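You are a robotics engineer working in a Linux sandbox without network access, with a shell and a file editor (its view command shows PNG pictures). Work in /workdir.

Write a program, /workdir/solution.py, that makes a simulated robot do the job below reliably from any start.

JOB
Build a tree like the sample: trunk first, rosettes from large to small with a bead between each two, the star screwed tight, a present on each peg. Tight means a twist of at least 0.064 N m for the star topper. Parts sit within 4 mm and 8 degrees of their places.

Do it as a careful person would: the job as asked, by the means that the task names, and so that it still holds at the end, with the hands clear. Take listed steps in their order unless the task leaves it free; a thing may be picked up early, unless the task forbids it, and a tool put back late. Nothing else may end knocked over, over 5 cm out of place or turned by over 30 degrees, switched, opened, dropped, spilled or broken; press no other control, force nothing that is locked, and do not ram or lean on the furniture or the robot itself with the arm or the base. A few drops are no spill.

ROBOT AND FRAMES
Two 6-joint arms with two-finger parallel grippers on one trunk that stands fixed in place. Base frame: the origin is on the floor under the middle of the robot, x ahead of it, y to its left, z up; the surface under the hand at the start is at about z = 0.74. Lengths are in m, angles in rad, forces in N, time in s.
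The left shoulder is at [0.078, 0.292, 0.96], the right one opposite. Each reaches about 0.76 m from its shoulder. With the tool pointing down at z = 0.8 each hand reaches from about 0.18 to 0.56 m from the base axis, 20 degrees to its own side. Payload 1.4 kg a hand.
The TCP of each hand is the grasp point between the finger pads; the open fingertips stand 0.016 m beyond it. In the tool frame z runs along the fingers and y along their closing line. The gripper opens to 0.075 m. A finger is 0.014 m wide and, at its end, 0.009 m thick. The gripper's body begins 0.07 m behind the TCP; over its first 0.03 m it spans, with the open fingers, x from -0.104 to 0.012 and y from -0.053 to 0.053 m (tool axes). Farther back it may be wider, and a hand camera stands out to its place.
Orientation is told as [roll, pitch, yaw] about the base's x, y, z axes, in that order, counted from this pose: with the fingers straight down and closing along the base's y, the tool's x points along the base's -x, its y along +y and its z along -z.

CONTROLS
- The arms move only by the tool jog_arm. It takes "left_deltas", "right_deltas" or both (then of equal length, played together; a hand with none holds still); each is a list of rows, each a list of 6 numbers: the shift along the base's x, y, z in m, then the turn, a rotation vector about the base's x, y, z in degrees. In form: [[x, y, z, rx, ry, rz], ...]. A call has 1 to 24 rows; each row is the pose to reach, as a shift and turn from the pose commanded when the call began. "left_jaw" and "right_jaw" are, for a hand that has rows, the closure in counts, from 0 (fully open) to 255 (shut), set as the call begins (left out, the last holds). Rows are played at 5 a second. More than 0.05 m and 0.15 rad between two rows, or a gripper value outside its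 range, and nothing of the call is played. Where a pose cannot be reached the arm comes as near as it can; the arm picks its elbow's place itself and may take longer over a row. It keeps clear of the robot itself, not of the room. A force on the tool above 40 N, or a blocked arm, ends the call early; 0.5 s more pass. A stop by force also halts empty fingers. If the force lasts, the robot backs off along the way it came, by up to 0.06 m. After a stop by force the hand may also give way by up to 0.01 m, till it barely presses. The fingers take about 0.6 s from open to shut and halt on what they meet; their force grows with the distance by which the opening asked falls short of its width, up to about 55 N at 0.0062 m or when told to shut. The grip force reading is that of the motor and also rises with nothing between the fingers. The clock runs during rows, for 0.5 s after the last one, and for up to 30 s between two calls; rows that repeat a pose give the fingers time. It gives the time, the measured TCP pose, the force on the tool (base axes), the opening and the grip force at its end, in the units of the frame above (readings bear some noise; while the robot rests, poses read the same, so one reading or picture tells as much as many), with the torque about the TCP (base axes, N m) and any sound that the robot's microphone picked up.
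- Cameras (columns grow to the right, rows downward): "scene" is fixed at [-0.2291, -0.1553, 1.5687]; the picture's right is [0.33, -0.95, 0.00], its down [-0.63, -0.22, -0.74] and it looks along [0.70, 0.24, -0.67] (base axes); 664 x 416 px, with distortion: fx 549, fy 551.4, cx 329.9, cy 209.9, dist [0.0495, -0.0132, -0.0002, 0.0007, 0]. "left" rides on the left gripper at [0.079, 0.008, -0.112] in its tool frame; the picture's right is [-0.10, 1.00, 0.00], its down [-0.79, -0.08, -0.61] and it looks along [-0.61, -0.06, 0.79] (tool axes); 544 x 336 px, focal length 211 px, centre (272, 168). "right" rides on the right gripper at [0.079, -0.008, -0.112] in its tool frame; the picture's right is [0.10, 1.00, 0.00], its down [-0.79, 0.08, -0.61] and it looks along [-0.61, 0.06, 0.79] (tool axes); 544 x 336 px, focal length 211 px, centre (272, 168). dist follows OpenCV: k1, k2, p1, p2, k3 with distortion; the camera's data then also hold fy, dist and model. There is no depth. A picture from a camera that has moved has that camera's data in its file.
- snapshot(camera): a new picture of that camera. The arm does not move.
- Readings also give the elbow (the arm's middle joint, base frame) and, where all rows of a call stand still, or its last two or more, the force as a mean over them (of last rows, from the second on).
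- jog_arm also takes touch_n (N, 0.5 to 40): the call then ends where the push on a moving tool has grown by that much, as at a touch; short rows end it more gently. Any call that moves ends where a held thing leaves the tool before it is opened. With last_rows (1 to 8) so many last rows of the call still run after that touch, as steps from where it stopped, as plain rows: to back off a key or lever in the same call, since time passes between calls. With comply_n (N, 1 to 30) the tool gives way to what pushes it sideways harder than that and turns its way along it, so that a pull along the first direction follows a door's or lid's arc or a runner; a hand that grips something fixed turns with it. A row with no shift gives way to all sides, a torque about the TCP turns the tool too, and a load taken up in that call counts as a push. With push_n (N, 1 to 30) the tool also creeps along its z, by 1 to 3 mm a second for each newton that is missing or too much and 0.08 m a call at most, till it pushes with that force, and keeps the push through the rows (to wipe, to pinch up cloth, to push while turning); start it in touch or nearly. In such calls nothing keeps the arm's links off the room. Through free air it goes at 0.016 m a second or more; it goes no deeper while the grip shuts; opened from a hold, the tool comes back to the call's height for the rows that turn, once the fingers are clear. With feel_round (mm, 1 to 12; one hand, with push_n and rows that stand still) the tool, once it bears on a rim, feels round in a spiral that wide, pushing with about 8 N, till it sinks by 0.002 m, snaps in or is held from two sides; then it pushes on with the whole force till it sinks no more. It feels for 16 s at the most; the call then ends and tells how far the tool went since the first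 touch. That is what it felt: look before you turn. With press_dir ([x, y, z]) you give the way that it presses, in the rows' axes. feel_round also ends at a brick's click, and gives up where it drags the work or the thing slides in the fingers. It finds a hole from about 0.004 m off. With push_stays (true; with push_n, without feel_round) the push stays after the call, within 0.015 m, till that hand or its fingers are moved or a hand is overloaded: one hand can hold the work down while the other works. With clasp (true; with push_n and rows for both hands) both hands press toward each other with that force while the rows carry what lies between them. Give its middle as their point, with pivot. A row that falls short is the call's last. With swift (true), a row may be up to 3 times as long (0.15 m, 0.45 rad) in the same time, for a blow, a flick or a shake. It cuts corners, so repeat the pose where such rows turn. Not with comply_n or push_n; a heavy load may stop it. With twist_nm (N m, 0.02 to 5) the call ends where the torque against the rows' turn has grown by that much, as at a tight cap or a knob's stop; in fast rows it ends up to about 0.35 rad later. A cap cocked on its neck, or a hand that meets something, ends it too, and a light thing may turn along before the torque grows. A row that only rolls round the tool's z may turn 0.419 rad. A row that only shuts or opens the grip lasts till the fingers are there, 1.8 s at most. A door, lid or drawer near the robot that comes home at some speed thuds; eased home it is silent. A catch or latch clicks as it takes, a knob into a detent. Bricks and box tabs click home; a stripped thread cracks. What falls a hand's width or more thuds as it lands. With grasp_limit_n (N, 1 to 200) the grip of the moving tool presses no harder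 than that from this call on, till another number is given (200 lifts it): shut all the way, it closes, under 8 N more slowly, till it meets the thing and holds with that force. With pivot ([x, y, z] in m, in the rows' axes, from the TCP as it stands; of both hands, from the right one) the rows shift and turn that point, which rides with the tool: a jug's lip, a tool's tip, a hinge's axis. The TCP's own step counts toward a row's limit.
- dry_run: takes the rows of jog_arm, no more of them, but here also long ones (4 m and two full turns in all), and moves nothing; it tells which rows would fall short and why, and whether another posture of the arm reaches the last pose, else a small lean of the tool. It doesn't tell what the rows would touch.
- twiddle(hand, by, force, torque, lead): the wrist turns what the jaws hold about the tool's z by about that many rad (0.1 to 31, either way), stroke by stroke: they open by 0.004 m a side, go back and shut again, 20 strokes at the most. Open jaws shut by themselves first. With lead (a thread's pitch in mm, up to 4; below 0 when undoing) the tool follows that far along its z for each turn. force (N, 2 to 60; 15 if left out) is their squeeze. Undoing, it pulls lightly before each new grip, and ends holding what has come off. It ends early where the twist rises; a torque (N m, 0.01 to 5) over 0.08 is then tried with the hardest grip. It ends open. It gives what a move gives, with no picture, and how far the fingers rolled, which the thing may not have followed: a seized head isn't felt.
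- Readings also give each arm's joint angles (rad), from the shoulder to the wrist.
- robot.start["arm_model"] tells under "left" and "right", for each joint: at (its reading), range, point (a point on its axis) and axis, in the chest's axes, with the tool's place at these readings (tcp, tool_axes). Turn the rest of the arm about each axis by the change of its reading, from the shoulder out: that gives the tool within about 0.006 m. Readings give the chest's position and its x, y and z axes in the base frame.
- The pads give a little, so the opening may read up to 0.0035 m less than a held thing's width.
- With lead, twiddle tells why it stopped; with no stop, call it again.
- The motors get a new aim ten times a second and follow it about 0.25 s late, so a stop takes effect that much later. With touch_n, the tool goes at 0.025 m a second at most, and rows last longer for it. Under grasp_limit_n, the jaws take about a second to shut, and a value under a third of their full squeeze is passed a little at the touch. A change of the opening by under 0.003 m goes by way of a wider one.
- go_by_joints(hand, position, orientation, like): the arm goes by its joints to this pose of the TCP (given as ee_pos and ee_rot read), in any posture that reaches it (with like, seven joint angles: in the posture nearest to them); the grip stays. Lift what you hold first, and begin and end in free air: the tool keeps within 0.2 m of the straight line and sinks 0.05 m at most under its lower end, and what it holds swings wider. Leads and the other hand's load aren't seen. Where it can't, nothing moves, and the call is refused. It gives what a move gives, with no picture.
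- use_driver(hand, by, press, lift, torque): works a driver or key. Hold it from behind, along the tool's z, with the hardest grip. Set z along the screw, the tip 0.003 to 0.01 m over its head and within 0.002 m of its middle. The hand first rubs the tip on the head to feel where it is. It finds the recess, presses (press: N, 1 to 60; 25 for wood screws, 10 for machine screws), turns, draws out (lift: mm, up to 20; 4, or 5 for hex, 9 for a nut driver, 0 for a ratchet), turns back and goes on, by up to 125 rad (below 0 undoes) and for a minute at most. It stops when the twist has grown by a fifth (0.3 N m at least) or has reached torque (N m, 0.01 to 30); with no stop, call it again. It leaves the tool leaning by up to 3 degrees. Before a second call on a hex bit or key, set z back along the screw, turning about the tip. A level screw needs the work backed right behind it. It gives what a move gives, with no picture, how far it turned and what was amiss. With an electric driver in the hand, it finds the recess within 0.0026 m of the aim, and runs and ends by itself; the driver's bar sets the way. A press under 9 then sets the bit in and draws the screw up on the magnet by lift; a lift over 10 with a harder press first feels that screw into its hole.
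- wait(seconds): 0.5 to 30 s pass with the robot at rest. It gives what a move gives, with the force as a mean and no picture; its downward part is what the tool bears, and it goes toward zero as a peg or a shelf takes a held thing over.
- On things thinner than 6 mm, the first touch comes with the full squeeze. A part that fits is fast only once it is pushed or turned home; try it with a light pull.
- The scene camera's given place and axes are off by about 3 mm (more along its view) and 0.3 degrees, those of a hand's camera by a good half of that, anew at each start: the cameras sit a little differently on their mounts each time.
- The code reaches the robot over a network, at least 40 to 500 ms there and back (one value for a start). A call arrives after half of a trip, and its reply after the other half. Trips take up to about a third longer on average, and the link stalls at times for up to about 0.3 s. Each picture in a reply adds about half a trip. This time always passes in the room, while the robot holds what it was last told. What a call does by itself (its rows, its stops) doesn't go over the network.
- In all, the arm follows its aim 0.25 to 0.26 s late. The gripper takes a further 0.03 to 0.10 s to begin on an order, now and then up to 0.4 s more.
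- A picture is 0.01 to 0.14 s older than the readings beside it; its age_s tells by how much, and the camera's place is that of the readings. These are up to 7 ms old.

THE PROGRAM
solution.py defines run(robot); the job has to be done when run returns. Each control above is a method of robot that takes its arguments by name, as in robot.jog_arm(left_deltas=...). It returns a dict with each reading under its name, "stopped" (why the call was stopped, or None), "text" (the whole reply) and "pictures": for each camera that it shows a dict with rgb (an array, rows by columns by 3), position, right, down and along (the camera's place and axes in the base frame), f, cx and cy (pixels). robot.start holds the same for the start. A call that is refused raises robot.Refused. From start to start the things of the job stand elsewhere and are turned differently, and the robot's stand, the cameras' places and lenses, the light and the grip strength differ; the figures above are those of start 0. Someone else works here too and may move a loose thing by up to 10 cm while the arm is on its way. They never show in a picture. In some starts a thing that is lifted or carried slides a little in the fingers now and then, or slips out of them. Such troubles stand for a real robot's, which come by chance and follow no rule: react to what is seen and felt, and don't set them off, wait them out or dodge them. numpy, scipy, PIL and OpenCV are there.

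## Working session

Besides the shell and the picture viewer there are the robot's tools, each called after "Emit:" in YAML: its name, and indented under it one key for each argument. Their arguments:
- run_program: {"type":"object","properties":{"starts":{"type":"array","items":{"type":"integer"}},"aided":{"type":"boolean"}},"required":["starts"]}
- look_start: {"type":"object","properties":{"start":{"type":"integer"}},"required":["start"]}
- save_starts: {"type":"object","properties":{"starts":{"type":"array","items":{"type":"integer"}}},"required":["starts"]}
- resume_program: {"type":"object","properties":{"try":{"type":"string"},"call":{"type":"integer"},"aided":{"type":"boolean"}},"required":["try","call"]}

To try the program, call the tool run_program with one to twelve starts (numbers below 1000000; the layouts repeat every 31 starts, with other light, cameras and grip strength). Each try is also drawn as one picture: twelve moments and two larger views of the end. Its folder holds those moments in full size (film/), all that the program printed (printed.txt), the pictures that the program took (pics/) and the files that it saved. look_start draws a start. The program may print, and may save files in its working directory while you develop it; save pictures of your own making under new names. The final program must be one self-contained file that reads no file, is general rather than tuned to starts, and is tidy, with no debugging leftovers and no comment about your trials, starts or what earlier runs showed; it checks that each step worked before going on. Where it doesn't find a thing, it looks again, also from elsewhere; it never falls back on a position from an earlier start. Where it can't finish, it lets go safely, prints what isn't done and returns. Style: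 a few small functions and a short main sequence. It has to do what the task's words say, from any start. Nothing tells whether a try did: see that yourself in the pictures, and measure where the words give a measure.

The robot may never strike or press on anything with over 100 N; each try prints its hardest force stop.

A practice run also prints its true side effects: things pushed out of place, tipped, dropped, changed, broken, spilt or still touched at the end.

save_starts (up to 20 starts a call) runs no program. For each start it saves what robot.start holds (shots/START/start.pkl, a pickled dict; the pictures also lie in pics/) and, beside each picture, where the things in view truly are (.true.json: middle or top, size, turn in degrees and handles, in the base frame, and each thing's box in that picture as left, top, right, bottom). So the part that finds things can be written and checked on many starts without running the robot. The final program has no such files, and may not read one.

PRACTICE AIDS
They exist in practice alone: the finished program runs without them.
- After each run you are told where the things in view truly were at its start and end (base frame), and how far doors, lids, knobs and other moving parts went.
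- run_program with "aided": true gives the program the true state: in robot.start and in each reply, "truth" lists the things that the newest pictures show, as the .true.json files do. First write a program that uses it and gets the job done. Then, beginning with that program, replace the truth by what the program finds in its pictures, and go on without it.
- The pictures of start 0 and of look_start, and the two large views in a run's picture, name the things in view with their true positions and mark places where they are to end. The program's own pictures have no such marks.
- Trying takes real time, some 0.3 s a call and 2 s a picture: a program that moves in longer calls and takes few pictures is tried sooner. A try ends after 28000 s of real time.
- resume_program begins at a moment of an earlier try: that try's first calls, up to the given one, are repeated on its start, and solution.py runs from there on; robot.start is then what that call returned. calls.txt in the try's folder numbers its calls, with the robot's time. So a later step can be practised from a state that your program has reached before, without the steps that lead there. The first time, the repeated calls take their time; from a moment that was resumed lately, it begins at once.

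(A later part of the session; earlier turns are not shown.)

```bash
cd /workdir; cat src/p1_geom.py
```

```text
"""Builds the paper tree: trunk, rosettes and beads on the rod, the star on top, presents on the pegs."""
import functools
import itertools
from dataclasses import dataclass

import cv2
import numpy as np
from scipy.optimize import least_squares
from scipy.spatial.transform import Rotation

# The work, in metres. Heights of the stand count from the floor, those of parts from their foot.
TABLE, DECK, SHOULDER_OF_ROD, ROD_TOP = 0.740, 0.760, 0.9825, 0.9955
PEG_OFFSET, PEG_HEIGHT, STAR_MIDDLE = 0.088, 0.010, 0.043
ROSETTE_RADII, PAPER_RIM, PAPER_TOP = (0.070, 0.061, 0.052, 0.043, 0.034, 0.026), 0.006, 0.010
RADII = {"trunk": 0.015, "bead": 0.011, "rosette": 0.0105, "present": 0.014, "star": 0.025}
HEIGHTS = {"trunk": 0.028, "bead": 0.016, "rosette": 0.019, "present": 0.030, "star": 0.069}
GRIP_HEIGHTS = {"trunk": 0.009, "bead": 0.003, "rosette": 0.012, "present": 0.014, "star": 0.035}
PATCH_HEIGHTS = {"trunk": 0.014, "bead": 0.008, "rosette": 0.014, "present": -0.004, "star": 0.035}
PATCH_AREAS = {"trunk": 10e-4, "bead": 3.7e-4, "rosette": 3.8e-4, "present": 3.1e-4, "star": 13e-4}
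TREE = [("trunk", RADII["trunk"]),
        *[part for radius in ROSETTE_RADII for part in (("rosette", radius), ("bead", RADII["bead"]))][:-1],
        ("star", RADII["star"])]
PARTS = TREE + [("present", RADII["present"])] * 2
WALL_FROM_STAND, NEAREST_WALL = 0.505, 0.385

# The robot. Points on the hand are given in the tool's axes.
SIDES = ("left", "right")
OTHER = {"left": "right", "right": "left"}
OUTWARD = {"left": 1, "right": -1}
UP = np.array([0.0, 0.0, 1.0])
TOOL_DOWN = np.diag([-1.0, 1.0, -1.0])
UPPER_ARM, FOREARM, FOREARM_BEND, WRIST_DROP = 0.264, 0.2522, 0.2402, 0.0740
WRIST, WRIST_RANGE = np.array([-0.044, 0.0, -0.166]), np.array([1.536, 1.536, 2.059])
PAD_CORNER = np.array([0.0042, 0.0, 0.016])
CAMERA = np.array([0.079, 0.0, -0.112])
FULL_OPENING, GRIP_FORCE, GRIP_DEPTH, HOVER = 0.075, 15, 0.002, 0.013
STEPS_BACK = ((.05, 0, 0), (.12, 0, 0), (.02, .06, 0), (.07, .06, 0), (.03, .12, 0), (.14, .10, 0),
              (.03, .02, .025), (.03, .02, -.025), (.04, .08, .04), (.04, .08, -.04))


def unit(v):
    return v / np.linalg.norm(v, axis=-1, keepdims=True)


def cross(a, b):
    return np.array([a[1] * b[2] - a[2] * b[1], a[2] * b[0] - a[0] * b[2], a[0] * b[1] - a[1] * b[0]])


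def turn(vector):
    return cv2.Rodrigues(np.asarray(vector, float))[0]


def turn_vector(matrix):
    return Rotation.from_matrix(matrix).as_rotvec()


def heading(degrees):
    return np.array([np.cos(np.radians(degrees)), np.sin(np.radians(degrees)), 0.0])


def bearing(v):
    return np.degrees(np.arctan2(v[1], v[0]))


def wrap(angle, period=360.0):
    return (angle + period / 2) % period - period / 2


def at_height(point, z):
    return np.array([point[0], point[1], z])


@dataclass
class Pose:
    p: np.ndarray
    R: np.ndarray

    @staticmethod
    def aimed(point, yaw, tilt, local=np.zeros(3)):
        """Fingers heading `yaw` and raised by `tilt` from straight down, with tool point `local` at `point`."""
        R = turn(UP * np.radians(yaw)) @ turn([0, -np.radians(tilt), 0]) @ TOOL_DOWN
        return Pose(point - R @ local, R)

    @staticmethod
    def upright(foot, yaw=0.0):
        return Pose(np.array(foot, float), turn(UP * np.radians(yaw)))

    @property
    def yaw(self):
        return bearing(self.R[:, 1]) - 90

    @property
    def tilt(self):
        return np.degrees(np.arctan2(-self.R[2, 0], -self.R[2, 2]))

    def world(self, local):
        return local @ self.R.T + self.p

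    def local(self, world):
        return (world - self.p) @ self.R

    def shifted(self, shift):
        return Pose(self.p + shift, self.R)

    def turned(self, vector, pivot):
        R = turn(vector)
        return Pose(pivot + R @ (self.p - pivot), R @ self.R)

    def carrying(self, other):
        return Pose(self.world(other.p), self.R @ other.R)

    def seen_from(self, other):
        return Pose(other.local(self.p), other.R.T @ self.R)

    def toward(self, goal, share):
        return Pose(self.p + (goal.p - self.p) * share, turn(turn_vector(goal.R @ self.R.T) * share) @ self.R)

    def steps_to(self, goal, shift, angle):
        w = turn_vector(goal.R @ self.R.T)
        n = int(max(1, np.ceil(np.linalg.norm(goal.p - self.p) / shift), np.ceil(np.linalg.norm(w) / angle)))
        return [Pose(self.p + (goal.p - self.p) * k / n, turn(w * k / n) @ self.R) for k in range(1, n + 1)]


def arm_base(side):
    return np.array([0.06, 0.3 * OUTWARD[side], 0.96])


def radial(side, point):
    """The heading from an arm's first joint to a point."""
    return bearing(point - arm_base(side))


def posture(side, pose, offsets=np.zeros(3)):
    """Points and axes of the six joints for a tool pose, and the room (m) left to the nearest limit.

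    `offsets` is how far the wrist's joints truly stand from their readings."""
    base, wrist, along = arm_base(side), pose.world(WRIST), pose.R[:, 2]
    out = unit(at_height(wrist - base, 0))
    across = cross(UP, out)
    ahead = unit(cross(along, across))
    shoulder, bend = base + 0.02 * out, wrist + WRIST_DROP * cross(ahead, across)
    span = bend - shoulder
    length = np.linalg.norm(span)
    opening = np.arccos(np.clip((UPPER_ARM ** 2 + length ** 2 - FOREARM ** 2) / (2 * UPPER_ARM * length), -1, 1))
    rise = np.arctan2(span[2], span @ out) + opening
    elbow = shoulder + UPPER_ARM * (np.cos(rise) * out + np.sin(rise) * UP)
    slope = np.arctan2((bend - elbow)[2], (bend - elbow) @ out) - FOREARM_BEND
    pitch = slope - np.arctan2(ahead[2], ahead @ out) + np.pi / 2
    roll = np.arctan2(pose.R[:, 1] @ ahead, -pose.R[:, 0] @ ahead)
    angles = min(*(WRIST_RANGE - np.abs([pitch, np.arcsin(along @ across), roll] - offsets)), 3.0 - rise)
    room = min(UPPER_ARM + FOREARM - length, length - 0.10, 0.15 * angles, (wrist - base) @ out - 0.08)
    points = np.array([base, shoulder, elbow, bend, wrist, wrist])
    return points, np.array([UP, across, across, across, ahead, along]), room


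def paced(side, start, goal, depth=4):
    """Splits a step where it bends or straightens a nearly straight elbow, which the readings follow only slowly."""
    slack = [UPPER_ARM + FOREARM - np.linalg.norm(np.subtract(*posture(side, end)[0][[1, 3]])) for end in (start, goal)]
    if depth == 0 or np.ptp(slack) < 15 * max(min(slack), 0.005) ** 2:
        return [goal]
    middle = start.toward(goal, 0.5)
    return paced(side, start, middle, depth - 1) + paced(side, middle, goal, depth - 1)


def hand_spheres(opening):
    """Spheres (x, y, z, radius) in the tool's axes: first twelve for the fingers, then body and camera."""
    finger = [(-.001, .002, .011, .005), (-.004, .005, -.004, .009), (-.008, .012, -.030, .016),
              (-.002, .020, -.056, .017), (-.035, .012, -.055, .018), (-.070, .012, -.072, .016)]
    fingers = [(x, s * (y + opening / 2), z, r) for x, y, z, r in finger for s in (-1, 1)]
    body = [(x, y, -.084, .017) for x in (-.092, -.069, -.046, -.023, -.001) for y in (-.041, -.014, .014, .041)]
    motor = [(-.044, 0, z, .034) for z in (-.12, -.15, -.18)]
    camera = [(.084, 0, -.119, .021), (.050, 0, -.130, .012), (.020, 0, -.140, .012)]
    return np.array(fingers + body + motor + camera)


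def arm_spheres(joints, axes, pose, opening):
    local = hand_spheres(opening)
    links = np.vstack([np.linspace(joints[2], joints[3], 7), joints[4] + 0.055 * axes[4]])
    return np.vstack([np.c_[pose.world(local[:, :3]), local[:, 3]], np.c_[links, np.full(len(links), 0.04)]])


def gaps_to_columns(spheres, columns):
    """For each sphere, the gap to the nearest upright cylinder (x, y, radius, top)."""
    sideways = np.linalg.norm(spheres[:, None, :2] - columns[:, :2], axis=2) - columns[:, 2]
    above = spheres[:, 2:3] - columns[:, 3]
    inside = np.minimum(np.maximum(sideways, above), 0)
    return (np.hypot(np.maximum(sideways, 0), np.maximum(above, 0)) + inside).min(1) - spheres[:, 3]


class Calibration:
    """How a hand and a camera truly lie: six joint offsets, a shift of the arm, and the camera's seat."""
    SPREAD = np.r_[np.radians([.5, .6, .6, 2.2, 2.2, 2.2]), [.004] * 3, .0015, .0015, .003, np.radians([.25] * 3)]

    def __init__(self, name):
        self.name, self.values, self.shift = name, np.zeros(15), np.zeros(3)

    def set(self, values, pictures):
        self.values, self.shift = values, np.zeros(3)
        if self.name in SIDES:
            rest = Pose.aimed(arm_base(self.name) + [0.24, 0, 0], 0, 0)
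            self.shift = values[6:9] + rest.p - self.true(rest).p
        for picture in pictures:
            if picture.name == self.name:
                self.correct(picture)

    def true(self, read):
        points, axes, _ = posture(self.name, read)
        for point, axis, offset in zip(points[::-1], axes[::-1], self.values[5::-1]):
            read = read.turned(axis * offset, point)
        return read.shifted(self.shift)

    def reading(self, true):
        read = true
        for _ in range(3):
            read = read.carrying(true.seen_from(self.true(read)))
        return read

    def posture(self, true):
        points, axes, room = posture(self.name, true.shifted(-self.shift), self.values[3:6])
        return points + self.shift, axes, room

    def room(self, true):
        return self.posture(true)[2]

    def spheres(self, true, opening):
        return arm_spheres(*self.posture(true)[:2], true, opening)

    def correct(self, picture):
        picture.pose = picture.read.carrying(Pose(self.values[9:12], turn(self.values[12:])))
        if self.name in SIDES:
            picture.tool = self.true(picture.read_tool)
            picture.pose = picture.tool.carrying(picture.pose.seen_from(picture.read_tool))
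        return picture


@dataclass
class Space:
    """What one arm has to keep clear of, and what its hand is like meanwhile."""
    arm: Calibration
    columns: np.ndarray
    opening: float
    load: np.ndarray = None
    other_arm: np.ndarray = None

    def gap(self, pose):
        """The least gap round the arm at a pose; far below zero where it can't get there."""
        joints, axes, room = self.arm.posture(pose)
        if room < 0.004:
            return room - 0.1
        spheres = arm_spheres(joints, axes, pose, self.opening)
        least = (spheres[12:, 2] - spheres[12:, 3]).min() - TABLE
        if self.load is not None:
            spheres = np.vstack([spheres, np.c_[pose.world(self.load[:, :3]), self.load[:, 3]]])
        if self.other_arm is not None:
            apart = np.linalg.norm(spheres[:, None, :3] - self.other_arm[:, :3], axis=2)
            least = min(least, (apart - spheres[:, 3:] - self.other_arm[:, 3]).min() - 0.03)
        return min(least, gaps_to_columns(spheres, self.columns).min())

    def route(self, start, goal):
        """The shortest way by at most two via poses that widens its margin as it leaves its ends."""
        base, sign = arm_base(self.arm.name), OUTWARD[self.arm.name]
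        if self.gap(start) < 0:
            for lifted in (start.shifted(UP * up) for up in np.arange(0.01, 0.1, 0.01)):
                way = self.gap(lifted) > 0.002 and self.route(lifted, goal)
                if way:
                    return [lifted, *way]
        vias = [end.shifted(UP * up - heading(end.yaw) * back + end.R[:, 1] * aside) for end in (start, goal)
                for up, back, aside in STEPS_BACK]
        vias += [Pose.aimed(at_height(base + radius * heading(sign * yaw), z), sign * yaw, np.clip(goal.tilt, 25, 50))
                 for yaw in range(-60, 31, 15) for radius in (.31, .38, .46) for z in (.88, .97, 1.07)]
        nodes = [start, goal, *vias]
        ends = [(end.p, max(self.gap(end), 0)) for end in (start, goal)]
        lengths = np.array([[np.linalg.norm(a.p - b.p) + 0.15 * np.linalg.norm(a.R - b.R) for b in nodes] for a in nodes])

        @functools.cache
        def gaps(a, b):
            """Along a leg: the gap that there is and the one that is wanted."""
            found = [(1.0, 0.0)]
            for pose in nodes[a].steps_to(nodes[b], 0.02, 0.1)[:-1 if b == 1 else None]:
                found.append((self.gap(pose), min(0.035, *(gap + 0.2 * np.linalg.norm(pose.p - p) for p, gap in ends))))
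                if found[-1][0] < -0.006:
                    break
            return found

        @functools.cache
        def clear(leg, share, allowance):
            return all(gap >= share * wanted - allowance for gap, wanted in gaps(*leg))

        inner = [k for k in range(2, len(nodes)) if self.gap(nodes[k]) > 0.005]
        ways = [(0, *via, 1) for count in range(3) for via in itertools.permutations(inner, count)]
        ways.sort(key=lambda way: lengths[way[:-1], way[1:]].sum() + 0.05 * len(way))
        for margin, way in itertools.product(((0.85, 0.0003), (0.55, 0.001), (0.3, 0.0015), (0.2, 0.006)), ways):
            if all(clear(leg, *margin) for leg in (way[:2], way[-2:], way[1:3]) if len(leg) == 2):
                return [nodes[k] for k in way[1:]]
        return None
```

```bash
cd /workdir; cat src/p2_pic.py src/p3_map.py
```

```text
# Hue range (degrees) and least saturation of each material, in log ratios of red, green and blue.
COLOURS = {"red": (-15, 22, 0.40), "brown": (22, 50, 0.17), "wood": (48, 76, 0.17),
           "gold": (62, 92, 0.40), "brass": (52, 92, 0.22), "green": (112, 178, 0.22)}


class Picture:
    """One camera picture with white-balanced colour classes and the camera's pose."""

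    def __init__(self, name, data, tool=None, opening=0.0):
        self.name, self.tool, self.read_tool, self.opening = name, tool, tool, opening
        rgb = data["rgb"].astype(np.float32)
        axes = np.column_stack([data["right"], data["down"], data["along"]])
        self.read = self.pose = Pose(np.array(data["position"]), Rotation.from_matrix(axes).as_matrix())
        self.f = np.array([data["f"], data.get("fy", data["f"])])
        self.centre = np.array([data["cx"], data["cy"]]) - 0.5
        self.dist = np.array(data.get("dist", np.zeros(5)), float)
        logs = np.log(rgb + 6)
        ratios = logs[..., :2] - logs[..., 1:]
        plain = (rgb.min(2) > 70) & (rgb.max(2) < 250)
        ratios -= np.median(ratios[plain], axis=0)
        self.saturation = np.hypot(ratios[..., 0], ratios[..., 1])
        self.hue = np.degrees(np.arctan2(ratios[..., 1], ratios[..., 0]))
        self.light = rgb.mean(2) / np.median(rgb[plain])
        self.linear = (rgb / 255) ** 2.2
        self.shares = {"dark": np.clip((0.55 - self.light) * 5 + 0.5, 0, 1) * (self.saturation < 0.2)}

    def colour(self, *names):
        """How much each pixel looks like one of these materials, from 0 to 1."""
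        for name in set(names) - set(self.shares):
            low, high, least = COLOURS[name]
            self.shares[name] = (np.clip(np.minimum(self.hue - low, high - self.hue) / 8 + 0.5, 0, 1)
                                 * np.clip((self.saturation / least - 1) * 1.5 + 0.5, 0, 1) * (self.light > 0.05))
        return np.minimum(sum(self.shares[name] for name in names), 1).astype(np.float32)

    def project(self, points, pose=None):
        local = (pose or self.pose).local(points)
        flat = local[..., :2] / np.maximum(local[..., 2:], 1e-3)
        r2 = (flat ** 2).sum(-1, keepdims=True)
        return flat * (1 + self.dist[0] * r2 + self.dist[1] * r2 ** 2) * self.f + self.centre

    def rays(self, pixels):
        flat = (np.asarray(pixels, float) - self.centre) / self.f
        r2 = (flat ** 2).sum(-1, keepdims=True)
        flat = flat / (1 + self.dist[0] * r2 + self.dist[1] * r2 ** 2)
        return unit(np.concatenate([flat, np.ones_like(r2)], axis=-1)) @ self.pose.R.T

    def on_plane(self, pixels, z):
        rays = self.rays(pixels)
        return self.pose.p + rays * (z - self.pose.p[2]) / np.minimum(rays[..., 2:], -1e-3)

    def scale(self, point):
        """Pixels per metre at a point."""
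        return self.f[0] / max(self.pose.local(point)[2], 1e-3)

    def shows(self, points, margin=3):
        pixels = self.project(points)
        return ((pixels > margin) & (pixels < np.array(self.light.shape[::-1]) - 1 - margin)).all(-1)


def sample(image, pixels):
    pixels = np.asarray(pixels, np.float32)
    flat = pixels.reshape(-1, pixels.shape[-2], 2)
    values = cv2.remap(image.astype(np.float32), flat[..., 0], flat[..., 1], cv2.INTER_LINEAR)
    return values.reshape(pixels.shape[:-1] + image.shape[2:])


@dataclass
class Shape:
    """A union of convex pieces with its colours; `shown` is the range of heights where its outline can be trusted."""
    colours: tuple
    pieces: list
    shown: tuple = (-1.0, 1.0)


def lathe(*profile):
    angles = np.linspace(0, 2 * np.pi, 40, endpoint=False)
    return np.array([(r * np.cos(a), r * np.sin(a), z) for r, z in profile for a in angles])


def star_arm(degrees):
    corners = [(0, 0), (0.0143, degrees - 36), (0.026, degrees), (0.0143, degrees + 36)]
    return np.array([(r * np.sin(np.radians(a)), y, STAR_MIDDLE + r * np.cos(np.radians(a)))
                     for r, a in corners for y in (-0.005, 0.005)])


def fingertip(sign):
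    corners = [(.0042, 0, 0), (.0042, .002, 0), (-.0058, 0, 0), (-.0058, .002, 0),
               (.0057, 0, -.02), (.0057, .006, -.02), (-.0258, 0, -.02), (-.0258, .006, -.02)]
    return Shape(("dark",), [np.array(corners) * [1, sign, 1]], (-0.014, 1))


SHAPES = {
    "trunk": Shape(("brown",), [lathe((.0148, 0), (.0148, .028))]),
    "bead": Shape(("red",), [lathe((.0078, 0), (.0096, .002), (.0107, .005), (.0108, .008),
                                   (.0107, .011), (.0096, .014), (.0078, .016))]),
    "rosette": Shape(("brass", "brown"), [lathe((.0103, .009), (.0103, .019))], (.011, 1)),
    "present": Shape(("red", "brown", "gold"), [lathe((.014, 0), (.014, .024))]),
    "star": Shape(("brass",), [lathe((.0118, 0), (.0118, .0083), (.0056, .0168)), lathe((.0056, .01), (.0056, .03)),
                               *map(star_arm, range(0, 360, 72))]),
    "star's foot": Shape(("brass",), [lathe((.0118, 0), (.0118, .0083), (.0056, .0168))], (-1, .015)),
    "peg": Shape(("wood",), [lathe((.004, -PEG_HEIGHT), (.004, 0))]),
}


def bare_rod(bare_from):
    """The rod down from its tip, as far as no part covers it."""
    shoulder, end = SHOULDER_OF_ROD - ROD_TOP, max(bare_from - ROD_TOP, -0.11)
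    wood = [lathe((.004, end), (.004, shoulder))] if end < shoulder - 0.005 else []
    return Shape(("wood", "brass"), wood + [lathe((.0028, shoulder), (.0028, 0))], (end + 0.004, 1))


def outline(picture, shape, pose, spacing=1.5):
    """Points on the silhouette in the shape's own axes, and their outward normals in the picture."""
    rims = []
    for piece in shape.pieces:
        hull = cv2.convexHull(picture.project(pose.world(piece)).astype(np.float32), returnPoints=False)[:, 0]
        rim = piece[np.r_[hull, hull[0]]]
        rims.append((rim, picture.project(pose.world(rim)).astype(np.float32)))
    points, normals = [], []
    for rim, pixels in rims:
        edges = np.diff(pixels, axis=0)
        run = np.r_[0, np.cumsum(np.linalg.norm(edges, axis=1))]
        marks = np.arange(spacing / 2, run[-1], max(spacing, run[-1] / 400))
        here = np.column_stack([np.interp(marks, run, column) for column in rim.T])
        keep = (here[:, 2] > shape.shown[0]) & (here[:, 2] < shape.shown[1]) & picture.shows(pose.world(here))
        for other in (other for _, other in rims if other is not pixels):
            keep &= np.array([cv2.pointPolygonTest(other, pixel, True) < -0.3
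                              for pixel in picture.project(pose.world(here)).tolist()], bool)
        points.append(here[keep])
        normals.append(unit(edges[np.searchsorted(run, marks[keep]) - 1, ::-1] * [1, -1]))
    return np.vstack(points), np.vstack(normals)


def find_edges(picture, member, pixels, normals, reach):
    """Along each normal: how far off the material's edge lies, to a fraction of a pixel, and how clear it is."""
    steps = np.arange(-reach - 2, reach + 2.01, 0.5)
    values = sample(member, pixels[:, None] + steps[:, None] * normals[:, None])
    windows = np.lib.stride_tricks.sliding_window_view(values, 9, axis=1)
    contrast = windows[..., :4].mean(2) - windows[..., 5:].mean(2)
    best = np.argmax(contrast - 0.02 * np.abs(steps[4:-4]), axis=1)
    offset, clear = steps[4:-4][best], contrast[np.arange(len(best)), best]
    for _ in range(2):
        line = pixels[:, None] + (offset[:, None] + np.linspace(-2, 2, 17))[..., None] * normals[:, None]
        colours = sample(picture.linear, line)
        jump = colours[:, 0] - colours[:, -1]
        inside = ((colours - colours[:, -1:]) * jump[:, None]).sum(2) / ((jump ** 2).sum(1, keepdims=True) + 1e-6)
        offset = offset + np.clip(4 * np.clip(inside, 0, 1).mean(1) - 2, -1, 1)
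    strength = np.linalg.norm(colours[:, 0] ** 0.45 - colours[:, -1] ** 0.45, axis=1)
    return offset, np.clip(clear, 0, 1) * np.clip(strength / 0.12, 0, 1), line[:, -1]


@dataclass
class Fit:
    pose: Pose
    support: float


def fit_shape(picture, shape, pose, rise=0.02, depth=0.0, lean=0.0, reach=3.0, behind=None):
    """Fits the outline by shifting it across the view; `rise`, `depth` and `lean` are the spreads it is allowed.

    Its support is the share of the outline borne out, leaving aside what the colour `behind` covers."""
    member = picture.colour(*shape.colours)
    view = unit(pose.p - picture.pose.p)
    side = unit(cross(view, pose.R[:, 2]))
    moves = np.array([side, cross(side, view), view])
    spread = np.array([0.02, rise, depth + 1e-7, lean + 1e-7])

    def moved(state):
        return Pose(pose.p + state[:3] @ moves, turn(view * state[3]) @ pose.R)

    state, support = np.zeros(4), 0.0
    for search in (reach, 2.0, 1.5):
        points, normals = outline(picture, shape, moved(state))
        if len(points) < 6:
            return Fit(pose, 0.0)
        pixels = picture.project(moved(state).world(points))
        miss, clear, beyond = find_edges(picture, member, pixels, normals, search)
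        shown = sample(picture.colour(behind), beyond) < 0.4 if behind else np.ones(len(points))
        slopes = np.column_stack([((picture.project(moved(state + nudge).world(points)) - pixels) * normals).sum(1)
                                  for nudge in np.eye(4) * 1e-4]) / 1e-4
        step = np.zeros(4)
        for width in (search, 1.0, 0.5, 0.5):
            weights = shown * clear ** 2 / (1 + ((miss - slopes @ step) / width) ** 2) ** 2 / 0.4 ** 2
            step = np.linalg.solve(slopes.T * weights @ slopes + np.diag(spread ** -2.0),
                                   slopes.T @ (weights * miss) - state / spread ** 2)
        state = state + step
        borne_out = (clear > 0.35) & (np.abs(miss - slopes @ step) < 0.9)
        support = np.sum(borne_out * shown) / max(shown.sum(), 0.3 * len(points))
    return Fit(moved(state), support)


def search_shape(picture, shape, pose, radius, rise=None, behind=None):
    """The place across the view, within a radius, where the picture holds most of a blob of this shape."""
    pieces = [picture.project(pose.world(piece)) for piece in shape.pieces]
    reach = int(radius * picture.scale(pose.p)) + 1
    low = np.floor(np.vstack(pieces).min(0)).astype(int) - 4
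    size = np.ceil(np.vstack(pieces).max(0)).astype(int) + 4 - low
    if size.max() > 600 or reach > 300:
        return Fit(pose, 0.0)
    body = np.zeros(size[::-1], np.uint8)
    for pixels in pieces:
        cv2.fillConvexPoly(body, cv2.convexHull(np.round((pixels - low) * 8).astype(np.int32)), 1, shift=3)

    def match(image, pattern):
        window = cv2.warpAffine(image, np.float32(np.c_[np.eye(2), reach - low]), tuple(size + 2 * reach))
        return cv2.matchTemplate(window, pattern.astype(np.float32), cv2.TM_CCORR).ravel() / body.sum()

    scores = match(picture.colour(*shape.colours), 1.6 * body - 0.6 * cv2.dilate(body, np.ones((7, 7), np.uint8)))
    if behind:
        scores += match(picture.colour(behind), 0.5 * body)
    shifts = np.stack(np.meshgrid(*[np.arange(-reach, reach + 1)] * 2), axis=-1).reshape(-1, 2)
    up = unit(picture.project(pose.p + UP * 0.001) - picture.project(pose.p))
    far = ((shifts @ [up[1], -up[0]]) ** 2 + (shifts @ up * radius / (rise or radius)) ** 2) / reach ** 2
    best = np.argmax(scores - 0.1 * far)
    ray = picture.rays(picture.project(pose.p) + shifts[best])
    return Fit(Pose(picture.pose.p + ray * np.linalg.norm(pose.p - picture.pose.p), pose.R), scores[best])


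def locate(picture, shape, pose, radius, rise=None, behind=None, **freedom):
    start = search_shape(picture, shape, pose, radius, rise, behind).pose
    return fit_shape(picture, shape, start, rise or radius, behind=behind, **freedom)


def triangulate(pictures, points, level):
    """The point where the cameras' rays through these points meet, at about the given height."""
    rows, values = [UP / 0.003], [level / 0.003]
    for picture, point in zip(pictures, points):
        view = unit(point - picture.pose.p)
        side = unit(cross(view, UP))
        rows += [side / 0.0008, cross(side, view) / 0.0005]
        values += [row @ point for row in rows[-2:]]
    return np.linalg.lstsq(np.array(rows), np.array(values), rcond=None)[0]


@dataclass(eq=False)
class Thing:
    kind: str
    pose: Pose
    radius: float

    @property
    def height(self):
        return HEIGHTS[self.kind]

    @property
    def middle(self):
        return self.pose.world(UP * self.height / 2)

    def matches(self, kind, radius=None):
        return self.kind == kind and (radius is None or abs(self.radius - radius) < 0.0045)


@dataclass(eq=False)
class Sighting:
    """Where a picture shows the middle of a part's coloured patch."""
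    picture: Picture
    kind: str
    pixel: np.ndarray

    @property
    def foot(self):
        return at_height(self.picture.on_plane(self.pixel, TABLE + PATCH_HEIGHTS[self.kind]), TABLE)


def blobs(picture, colour):
    """Middle, pixel count and surrounding pixels of each patch of a colour."""
    mask = cv2.morphologyEx((picture.colour(colour) > 0.5).astype(np.uint8), cv2.MORPH_CLOSE, np.ones((2, 2)),
                            anchor=(0, 0))
    count, labels, stats, middles = cv2.connectedComponentsWithStats(mask)
    for label in np.flatnonzero(stats[:, 4] >= 10)[1:]:
        patch = (labels == label).astype(np.uint8)
        yield middles[label], stats[label, 4], cv2.dilate(patch, np.ones((7, 7))) > patch


def spot_parts(picture):
    """Patches of colour that may be loose parts, told apart by their size and what lies round them."""
    found = []
    for colour in ("brown", "red", "gold", "brass"):
        for pixel, area, rim in blobs(picture, colour):
            red, green, brass = (picture.colour(name)[rim].mean() for name in ("red", "green", "brass"))
            kind = {"brown": "trunk" if brass + red < 0.2 else None, "red": "bead" if brass < 0.035 else "present",
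                    "gold": "rosette" if red < 0.1 and green > 0.35 else None,
                    "brass": "star" if red < 0.1 and green < 0.5 else None}[colour]
            if kind:
                sighting = Sighting(picture, kind, pixel)
                size = area / picture.scale(sighting.foot) ** 2 / PATCH_AREAS[kind]
                if 0.4 < size < 2.5 and np.all(np.abs(sighting.foot[:2] - [0.52, 0]) < [0.38, 0.7]):
                    found.append(sighting)
    return found


def group_sightings(sightings, gate):
    """Sightings of one kind that meet on the table, one for each picture, the best attested first."""
    groups, feet = [], {sighting: sighting.foot for sighting in sightings}

    def company(leader):
        near = {s: np.linalg.norm(foot - feet[leader]) for s, foot in feet.items() if s.kind == leader.kind}
        return list({s.picture: s for s in sorted(near, key=near.get, reverse=True) if near[s] < gate}.values())

    while feet:
        groups.append(max(map(company, feet), key=len))
        for sighting in groups[-1]:
            del feet[sighting]
    return groups


def middle_of(group):
    weights = [(s.picture.scale(s.foot) * s.picture.rays(s.pixel)[2]) ** 2 for s in group]
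    return np.average([s.foot for s in group], axis=0, weights=weights)


def sharpened(sightings):
    """The sightings whose outline bears them out, set to a fraction of a pixel."""
    kept = []
    for s in sightings:
        fit = fit_shape(s.picture, SHAPES[s.kind], Pose.upright(s.foot))
        if s.kind == "star":
            kept.append(s)
        elif fit.support > 0.55:
            kept.append(Sighting(s.picture, s.kind, s.picture.project(fit.pose.world(UP * PATCH_HEIGHTS[s.kind]))))
    return kept


def guess_wrist_offsets(calibration, sightings, settled):
    """Tries wrist offsets on a grid for the best agreement of one hand's sightings with each other and the rest."""
    own = [s for s in sightings if s.picture.name == calibration.name]
    others = [s for s in sightings if s.picture.name in settled]
    pairs = np.array([[a.kind == b.kind and a.picture is not b.picture for b in own + others] for a in own])
    fixed = [s.foot for s in others]

    def agreement(degrees):
        calibration.set(np.r_[0, 0, 0, np.radians(degrees), np.zeros(9)], {s.picture for s in own})
        feet = np.array([s.foot for s in own] + fixed)
        gaps = ((feet[:len(own), None] - feet) ** 2).sum(2)
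        return (np.exp(-gaps / (2 * 0.012 ** 2)) * pairs).sum() - 0.05 * np.square(degrees).sum()

    if own:
        agreement(max(itertools.product(np.arange(-6.8, 6.9, 1.7), repeat=3), key=agreement))


def spot_fingertips(picture):
    """Each fingertip's place in the tool's axes, and the pixel where it shows."""
    for sign in (-1, 1):
        tip = np.array([0, sign * picture.opening / 2, PAD_CORNER[2]])
        fit = fit_shape(picture, fingertip(sign), Pose(picture.tool.world(tip), picture.tool.R), reach=7.0)
        if fit.support > 0.75:
            yield picture, tip, picture.project(fit.pose.p)


def adjust(calibrations, pictures, groups, tips, noise):
    """Fits the calibrations and the parts' places to all sightings at once."""
    groups = [group for group in groups if len(group) > 1 and group[0].kind != "star"]
    heights = [TABLE + PATCH_HEIGHTS[group[0].kind] for group in groups]
    seen = {picture: [(k, s.pixel) for k, group in enumerate(groups) for s in group if s.picture is picture]
            for picture in pictures}
    spread = np.tile(Calibration.SPREAD, len(calibrations))

    def misses(x):
        for calibration, values in zip(calibrations.values(), (x[:len(spread)] * spread).reshape(-1, 15)):
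            if (calibration.values != values).any():
                calibration.set(values, pictures)
        points = np.column_stack([x[len(spread):].reshape(-1, 2) / 1000, heights])
        pixels = [picture.project(points[k]) - pixel for picture in pictures for k, pixel in seen[picture]]
        pixels += [picture.project(picture.tool.world(tip)) - pixel for picture, tip, pixel in tips]
        errors = np.ravel(pixels) / noise
        return np.r_[x[:len(spread)], np.sign(errors) * np.sqrt(4 * np.log1p(errors ** 2 / 4))]

    start = np.r_[np.concatenate([c.values for c in calibrations.values()]) / spread,
                  np.ravel([middle_of(group)[:2] * 1000 for group in groups])]
    misses(least_squares(misses, start, max_nfev=12, ftol=1e-3).x)


def rosette_radius(pictures, foot):
    """The size whose paper best covers the green round a hub."""
    radii, reaches = np.arange(0.014, 0.085, 0.001), []
    for picture, angle in itertools.product(pictures, range(0, 360, 15)):
        spoke = foot + UP * 0.005 + np.outer(radii, heading(angle))
        if abs(heading(angle) @ unit(foot - picture.pose.p)) < 0.6 and picture.shows(spoke[[0, 10]]).all():
            green = sample(picture.colour("green"), picture.project(spoke))
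            end = np.argmax(np.cumsum(green - 0.5) - 0.3 * np.cumsum(np.cumsum(green < 0.2) > 8))
            if green[:end + 1].mean() > 0.6 and picture.shows(spoke[min(end + 4, len(radii) - 1)]):
                reaches.append(radii[end] + PAPER_RIM)
    return np.median(reaches or [0.0])


def star_pose(pictures, foot, radius=0.012):
    """The star's place and the direction of its plate, from its silhouettes."""
    pictures = [picture for picture in pictures if picture.shows(foot + UP * STAR_MIDDLE, 10)]

    def fits(yaw, method):
        return [method(picture, SHAPES["star"], Pose.upright(foot, yaw), radius) for picture in pictures]

    def best(yaws, method):
        return max(yaws, key=lambda yaw: sum(
            fit.support * picture.scale(foot) for fit, picture in zip(fits(yaw, method), pictures)))

    yaw = best(best(range(0, 180, 10), search_shape) + np.arange(-20, 21, 4), locate)
    group = [Sighting(picture, "star", picture.project(fit.pose.world(UP * PATCH_HEIGHTS["star"])))
             for fit, picture in zip(fits(yaw, search_shape), pictures) if fit.support > 0.55]
    return Pose.upright(middle_of(group), yaw) if group else None


def find_parts(pictures, sightings):
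    """The loose parts that at least two pictures agree on."""
    things = []
    for group in group_sightings(sightings, 0.018):
        kind, foot = group[0].kind, middle_of(group)
        if len(group) > 1:
            pose = star_pose(pictures, foot) if kind == "star" else Pose.upright(foot)
            radius = rosette_radius(pictures, foot) if kind == "rosette" else RADII[kind]
            if pose and radius and all(np.linalg.norm(pose.p - thing.pose.p) > RADII[kind] + 0.01 for thing in things):
                things.append(Thing(kind, pose, radius))
    return things


def evidence(pictures, colour, points):
    return sum(sample(picture.colour(colour), picture.project(points)).mean(-1) for picture in pictures)


def upright_line(low, high):
    return np.outer(np.linspace(low, high, 12), UP)


def find_pattern(pictures, colour, low, high, step, pattern):
    """Where on the floor, between two corners, a pattern of points shows most of a colour; and how much."""
    grid = np.stack(np.meshgrid(*(np.arange(a, b, step) for a, b in zip(low, high)), 0), axis=-1).reshape(-1, 3)
    scores = np.concatenate([evidence(pictures, colour, part[:, None] + pattern)
                             for part in np.array_split(grid, len(grid) // 20000 + 1)])
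    top = (scores >= 0.9 * scores.max()) & (np.linalg.norm(grid - grid[scores.argmax()], axis=1) < 8 * step)
    return grid[top].mean(0), scores.max()


def find_stand(pictures, bare_from):
    """The stand's pose at the rod's tip, from the rod above `bare_from` and the two pegs."""
    line = upright_line(bare_from, SHOULDER_OF_ROD)
    near, _ = find_pattern(pictures, "wood", (0.3, -0.3), (0.75, 0.3), 0.003, line)
    rod, score = find_pattern(pictures, "wood", near[:2] - 0.006, near[:2] + 0.006, 0.0005, line)
    yaws = np.arange(0, 180, 0.5)
    marks = evidence(pictures, "wood", np.array([
        [at_height(rod + sign * PEG_OFFSET * heading(yaw), DECK + share * PEG_HEIGHT)
         for sign in (-1, 1) for share in (0.3, 0.7)] for yaw in yaws]))
    return Pose.upright(at_height(rod, ROD_TOP), yaws[marks.argmax()]) if score > 1.2 and marks.max() > 0.7 else None


def stand_from_pegs(pictures, stand):
    """The stand's pose from its two pegs, which are sought near where they were."""
    feet = [stand.world(np.array([sign * PEG_OFFSET, 0, 0]))[:2] for sign in (-1, 1)]
    (first, score), (second, other) = (
        find_pattern(pictures, "wood", foot - 0.03, foot + 0.03, 0.001, upright_line(DECK + 0.002, DECK + 0.009))
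        for foot in feet)
    if min(score, other) < 0.8 or abs(np.linalg.norm(second - first) - 2 * PEG_OFFSET) > 0.008:
        return None
    return Pose.upright(at_height((first + second) / 2, ROD_TOP), bearing(second - first))


def find_sample(pictures, stand):
    """The foot of the sample tree, which stands behind the work."""
    cone = np.array([0.8 * radius * heading(angle) + UP * (DECK + 0.033 + 0.035 * level)
                     for level, radius in enumerate(ROSETTE_RADII) for angle in range(0, 360, 36)])
    return find_pattern(pictures, "green", stand.p[:2] + [0.2, -0.4], stand.p[:2] + [0.55, 0.4], 0.008, cone)[0]
```

```bash
cd /workdir; cat src/p4_rig.py
```

```text
class Trouble(Exception):
    """A step did not work; the message says what was seen or felt."""


class Hands:
    """The robot, moved in true poses. It tracks where each arm was told to be."""

    def __init__(self, robot):
        self.robot, self.state = robot, robot.start
        self.calibrations = {name: Calibration(name) for name in (*SIDES, "scene")}
        self.told = {side: self.read(side) for side in SIDES}

    def read(self, side):
        angles = self.state[side + "_ee_rot"]
        return Pose(np.array(self.state[side + "_ee_pos"]), Rotation.from_euler("xyz", angles).as_matrix() @ TOOL_DOWN)

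    def pose(self, side):
        return self.calibrations[side].true(self.read(side))

    def aim(self, side):
        return self.calibrations[side].true(self.told[side])

    def opening(self, side):
        return self.state[side + "_gripper_width"]

    def spheres(self, side):
        return self.calibrations[side].spheres(self.pose(side), self.opening(side))

    def snap(self, name):
        data = self.robot.snapshot(camera=name)["pictures"][name]
        hand = (self.read(name), self.opening(name)) if name in SIDES else ()
        return self.calibrations[name].correct(Picture(name, data, *hand))

    def play(self, side, poses, step=0.04, angle=0.13, opening=None, **options):
        """Moves through the poses; returns why the arm stopped short of the last, if it did."""
        rows = [self.told[side]]
        for pose in poses:
            for row in rows[-1].steps_to(self.calibrations[side].reading(pose), step, angle):
                rows += paced(side, rows[-1], row)
        if opening is not None:
            options[side + "_jaw"] = int(np.clip(round(255 * (1 - opening / FULL_OPENING)), 0, 255))
        for first in range(1, len(rows), 24):
            told, batch = self.told[side], rows[first:first + 24]
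            deltas = [np.r_[row.p - told.p, np.degrees(turn_vector(row.R @ told.R.T))].tolist() for row in batch]
            self.state = self.robot.jog_arm(**{side + "_deltas": deltas}, **options)
            stop = self.state["stopped"] or next((key for key in self.state if "out of reach" in key), None)
            self.told[side] = self.read(side) if stop else batch[-1]
            if stop:
                return stop
        return None

    def move(self, side, *poses, **options):
        stop = self.play(side, poses, **options)
        if stop:
            raise Trouble(f"the {side} arm stopped: {stop}")

    def rest(self, side):
        aim = self.aim(side)
        self.move(side, *[aim] * (3 if self.calibrations[side].room(aim) > 0.015 else 9))

    def trust_reading(self, side, share=1.0):
        """Takes a share of the arm's lag in free air as lasting, so that the next move makes up for it."""
        self.told[side] = self.told[side].toward(self.read(side), share)

    def settle(self, side, goal, tolerance, point=PAD_CORNER):
        """Nudges the arm till a point of the tool lies within (sideways, vertical) limits of its goal.

        A stretched arm answers a nudge late and too strongly."""
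        room = self.calibrations[side].room(goal)
        gain = np.array([0.9, 0.9, 0.7]) * np.interp(room, (0.008, 0.025), (0.4, 1))
        for _ in range(5):
            if room < 0.015:
                self.rest(side)
            miss = self.pose(side).world(point) - goal.world(point)
            if np.linalg.norm(miss[:2]) < tolerance[0] and abs(miss[2]) < tolerance[1]:
                break
            self.told[side] = self.told[side].shifted(miss * gain)
            self.move(side, goal)

    def set_fingers(self, side, opening, force=None):
        options = {"grasp_limit_n": force} if force else {}
        self.play(side, [self.aim(side)] * (5 if force else 2), opening=opening, **options)
        return self.opening(side)


class Bench:
    """What is known of the work: the stand, the sample, the loose parts and those in place."""

    def __init__(self):
        self.stand = self.sample = self.table = None
        self.wall, self.loose, self.placed = NEAREST_WALL, [], []

    @property
    def tree(self):
        return [part for part in self.placed if part.kind != "present"]

    @property
    def stack_top(self):
        return DECK + sum(part.height for part in self.tree)

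    def peg(self, side):
        """The pose of the top of the peg on one arm's side."""
        tops = [self.stand.world(np.array([sign * PEG_OFFSET, 0, DECK + PEG_HEIGHT - ROD_TOP])) for sign in (-1, 1)]
        return Pose.upright(max(tops, key=lambda top: top[1] * OUTWARD[side]))

    def free_pegs(self):
        return [side for side in SIDES if all(np.linalg.norm(part.pose.p - self.peg(side).p) > 0.03 for part in self.placed)]

    def shift_stand(self, stand):
        for part in self.placed:
            part.pose = stand.carrying(part.pose.seen_from(self.stand))
        self.stand = stand

    def whole_tree(self):
        feet = DECK + np.cumsum([0] + [HEIGHTS[kind] for kind, _ in TREE])
        return [Thing(kind, Pose.upright(at_height(self.stand.p, z)), radius) for (kind, radius), z in zip(TREE, feet)]

    def tree_before(self, thing):
        """The tree as it will stand when a part's last turn has come."""
        tree = self.whole_tree()
        return tree[:max((k for k, part in enumerate(TREE) if thing.matches(*part)), default=len(TREE))]

    def columns(self, things):
        """The robot's body, the room and the given things as upright cylinders (x, y, radius, top)."""
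        columns = [(-99.84, 0, 100, 0.875), *((*arm_base(side)[:2], 0.07, 1.04) for side in SIDES)]
        if self.stand:
            deck = [(x, 0, .061) for x in (-.048, 0, .048)] + [(x, y, .025) for x in (-.083, .083) for y in (-.035, .035)]
            columns += [(*self.stand.world(np.array([x, y, 0]))[:2], radius, DECK) for x, y, radius in deck]
            columns += [(*self.stand.p[:2], 0.004, ROD_TOP), (0.4, self.wall + 100, 100, 2)]
            columns += [(*self.sample[:2], 0.11, 0.8), (*self.sample[:2], 0.06, 1.06)]
        for thing in things:
            top = thing.middle[2] + thing.height / 2
            if thing.kind == "rosette":
                columns.append((*thing.middle[:2], thing.radius, top - thing.height + PAPER_TOP))
            columns.append((*thing.middle[:2], RADII[thing.kind], top))
        return np.array(columns)

    def things(self):
        return self.loose + self.placed

    def all_found(self):
        found = sorted(self.things(), key=lambda thing: (thing.kind, thing.radius))
        return len(found) == len(PARTS) and all(thing.matches(*part) for thing, part in zip(found, sorted(PARTS)))

    def may_be_loose(self, sighting):
        """False for what shows of the sample, of the parts in place, or of other work."""
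        foot, ray = sighting.foot, sighting.picture.rays(sighting.pixel)
        hidden = any(np.linalg.norm(cross(part.middle - sighting.picture.pose.p, ray)) < part.height * 0.8
                     for part in self.placed)
        on_stand = np.all(np.abs(self.stand.local(foot)[:2]) < [0.11, 0.055])
        of_sample = np.linalg.norm((foot - self.sample)[:2] - [0.02, 0]) < 0.13 or foot[0] > self.sample[0]
        return not (hidden or on_stand or of_sample) and abs(foot[1] - self.stand.p[1]) < 0.58

    def sightings(self, pictures):
        return sharpened([s for picture in pictures for s in spot_parts(picture) if self.may_be_loose(s)])

    def calibrate(self, calibrations, pictures):
        """Learns the arms' and cameras' errors from the first pictures; False if they don't show the stand."""
        sightings = [s for picture in pictures for s in spot_parts(picture)]
        guess_wrist_offsets(calibrations["left"], sightings, ["scene"])
        guess_wrist_offsets(calibrations["right"], sightings, ["scene", "left"])
        tips = [tip for picture in pictures if picture.name in SIDES for tip in spot_fingertips(picture)]
        adjust(calibrations, pictures, group_sightings(sightings, 0.025), tips, noise=1.5)
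        for noise in (0.8, 0.3):
            self.stand = find_stand(pictures, DECK + 0.01)
            if not self.stand:
                return False
            self.sample, self.wall = find_sample(pictures, self.stand), self.stand.p[1] + WALL_FROM_STAND
            adjust(calibrations, pictures, group_sightings(self.sightings(pictures), 0.02), tips, noise)
        return True

    def update(self, pictures):
        if self.stack_top < SHOULDER_OF_ROD - 0.03:
            self.shift_stand(find_stand(pictures, self.stack_top + 0.005) or self.stand)
        elif len(self.free_pegs()) == 2:
            self.shift_stand(stand_from_pegs(pictures, self.stand) or self.stand)
        self.loose = find_parts(pictures, self.sightings(pictures))
        if self.table is None:
            self.table = np.array([self.stand.p[:2], *(thing.pose.p[:2] for thing in self.loose)])
```

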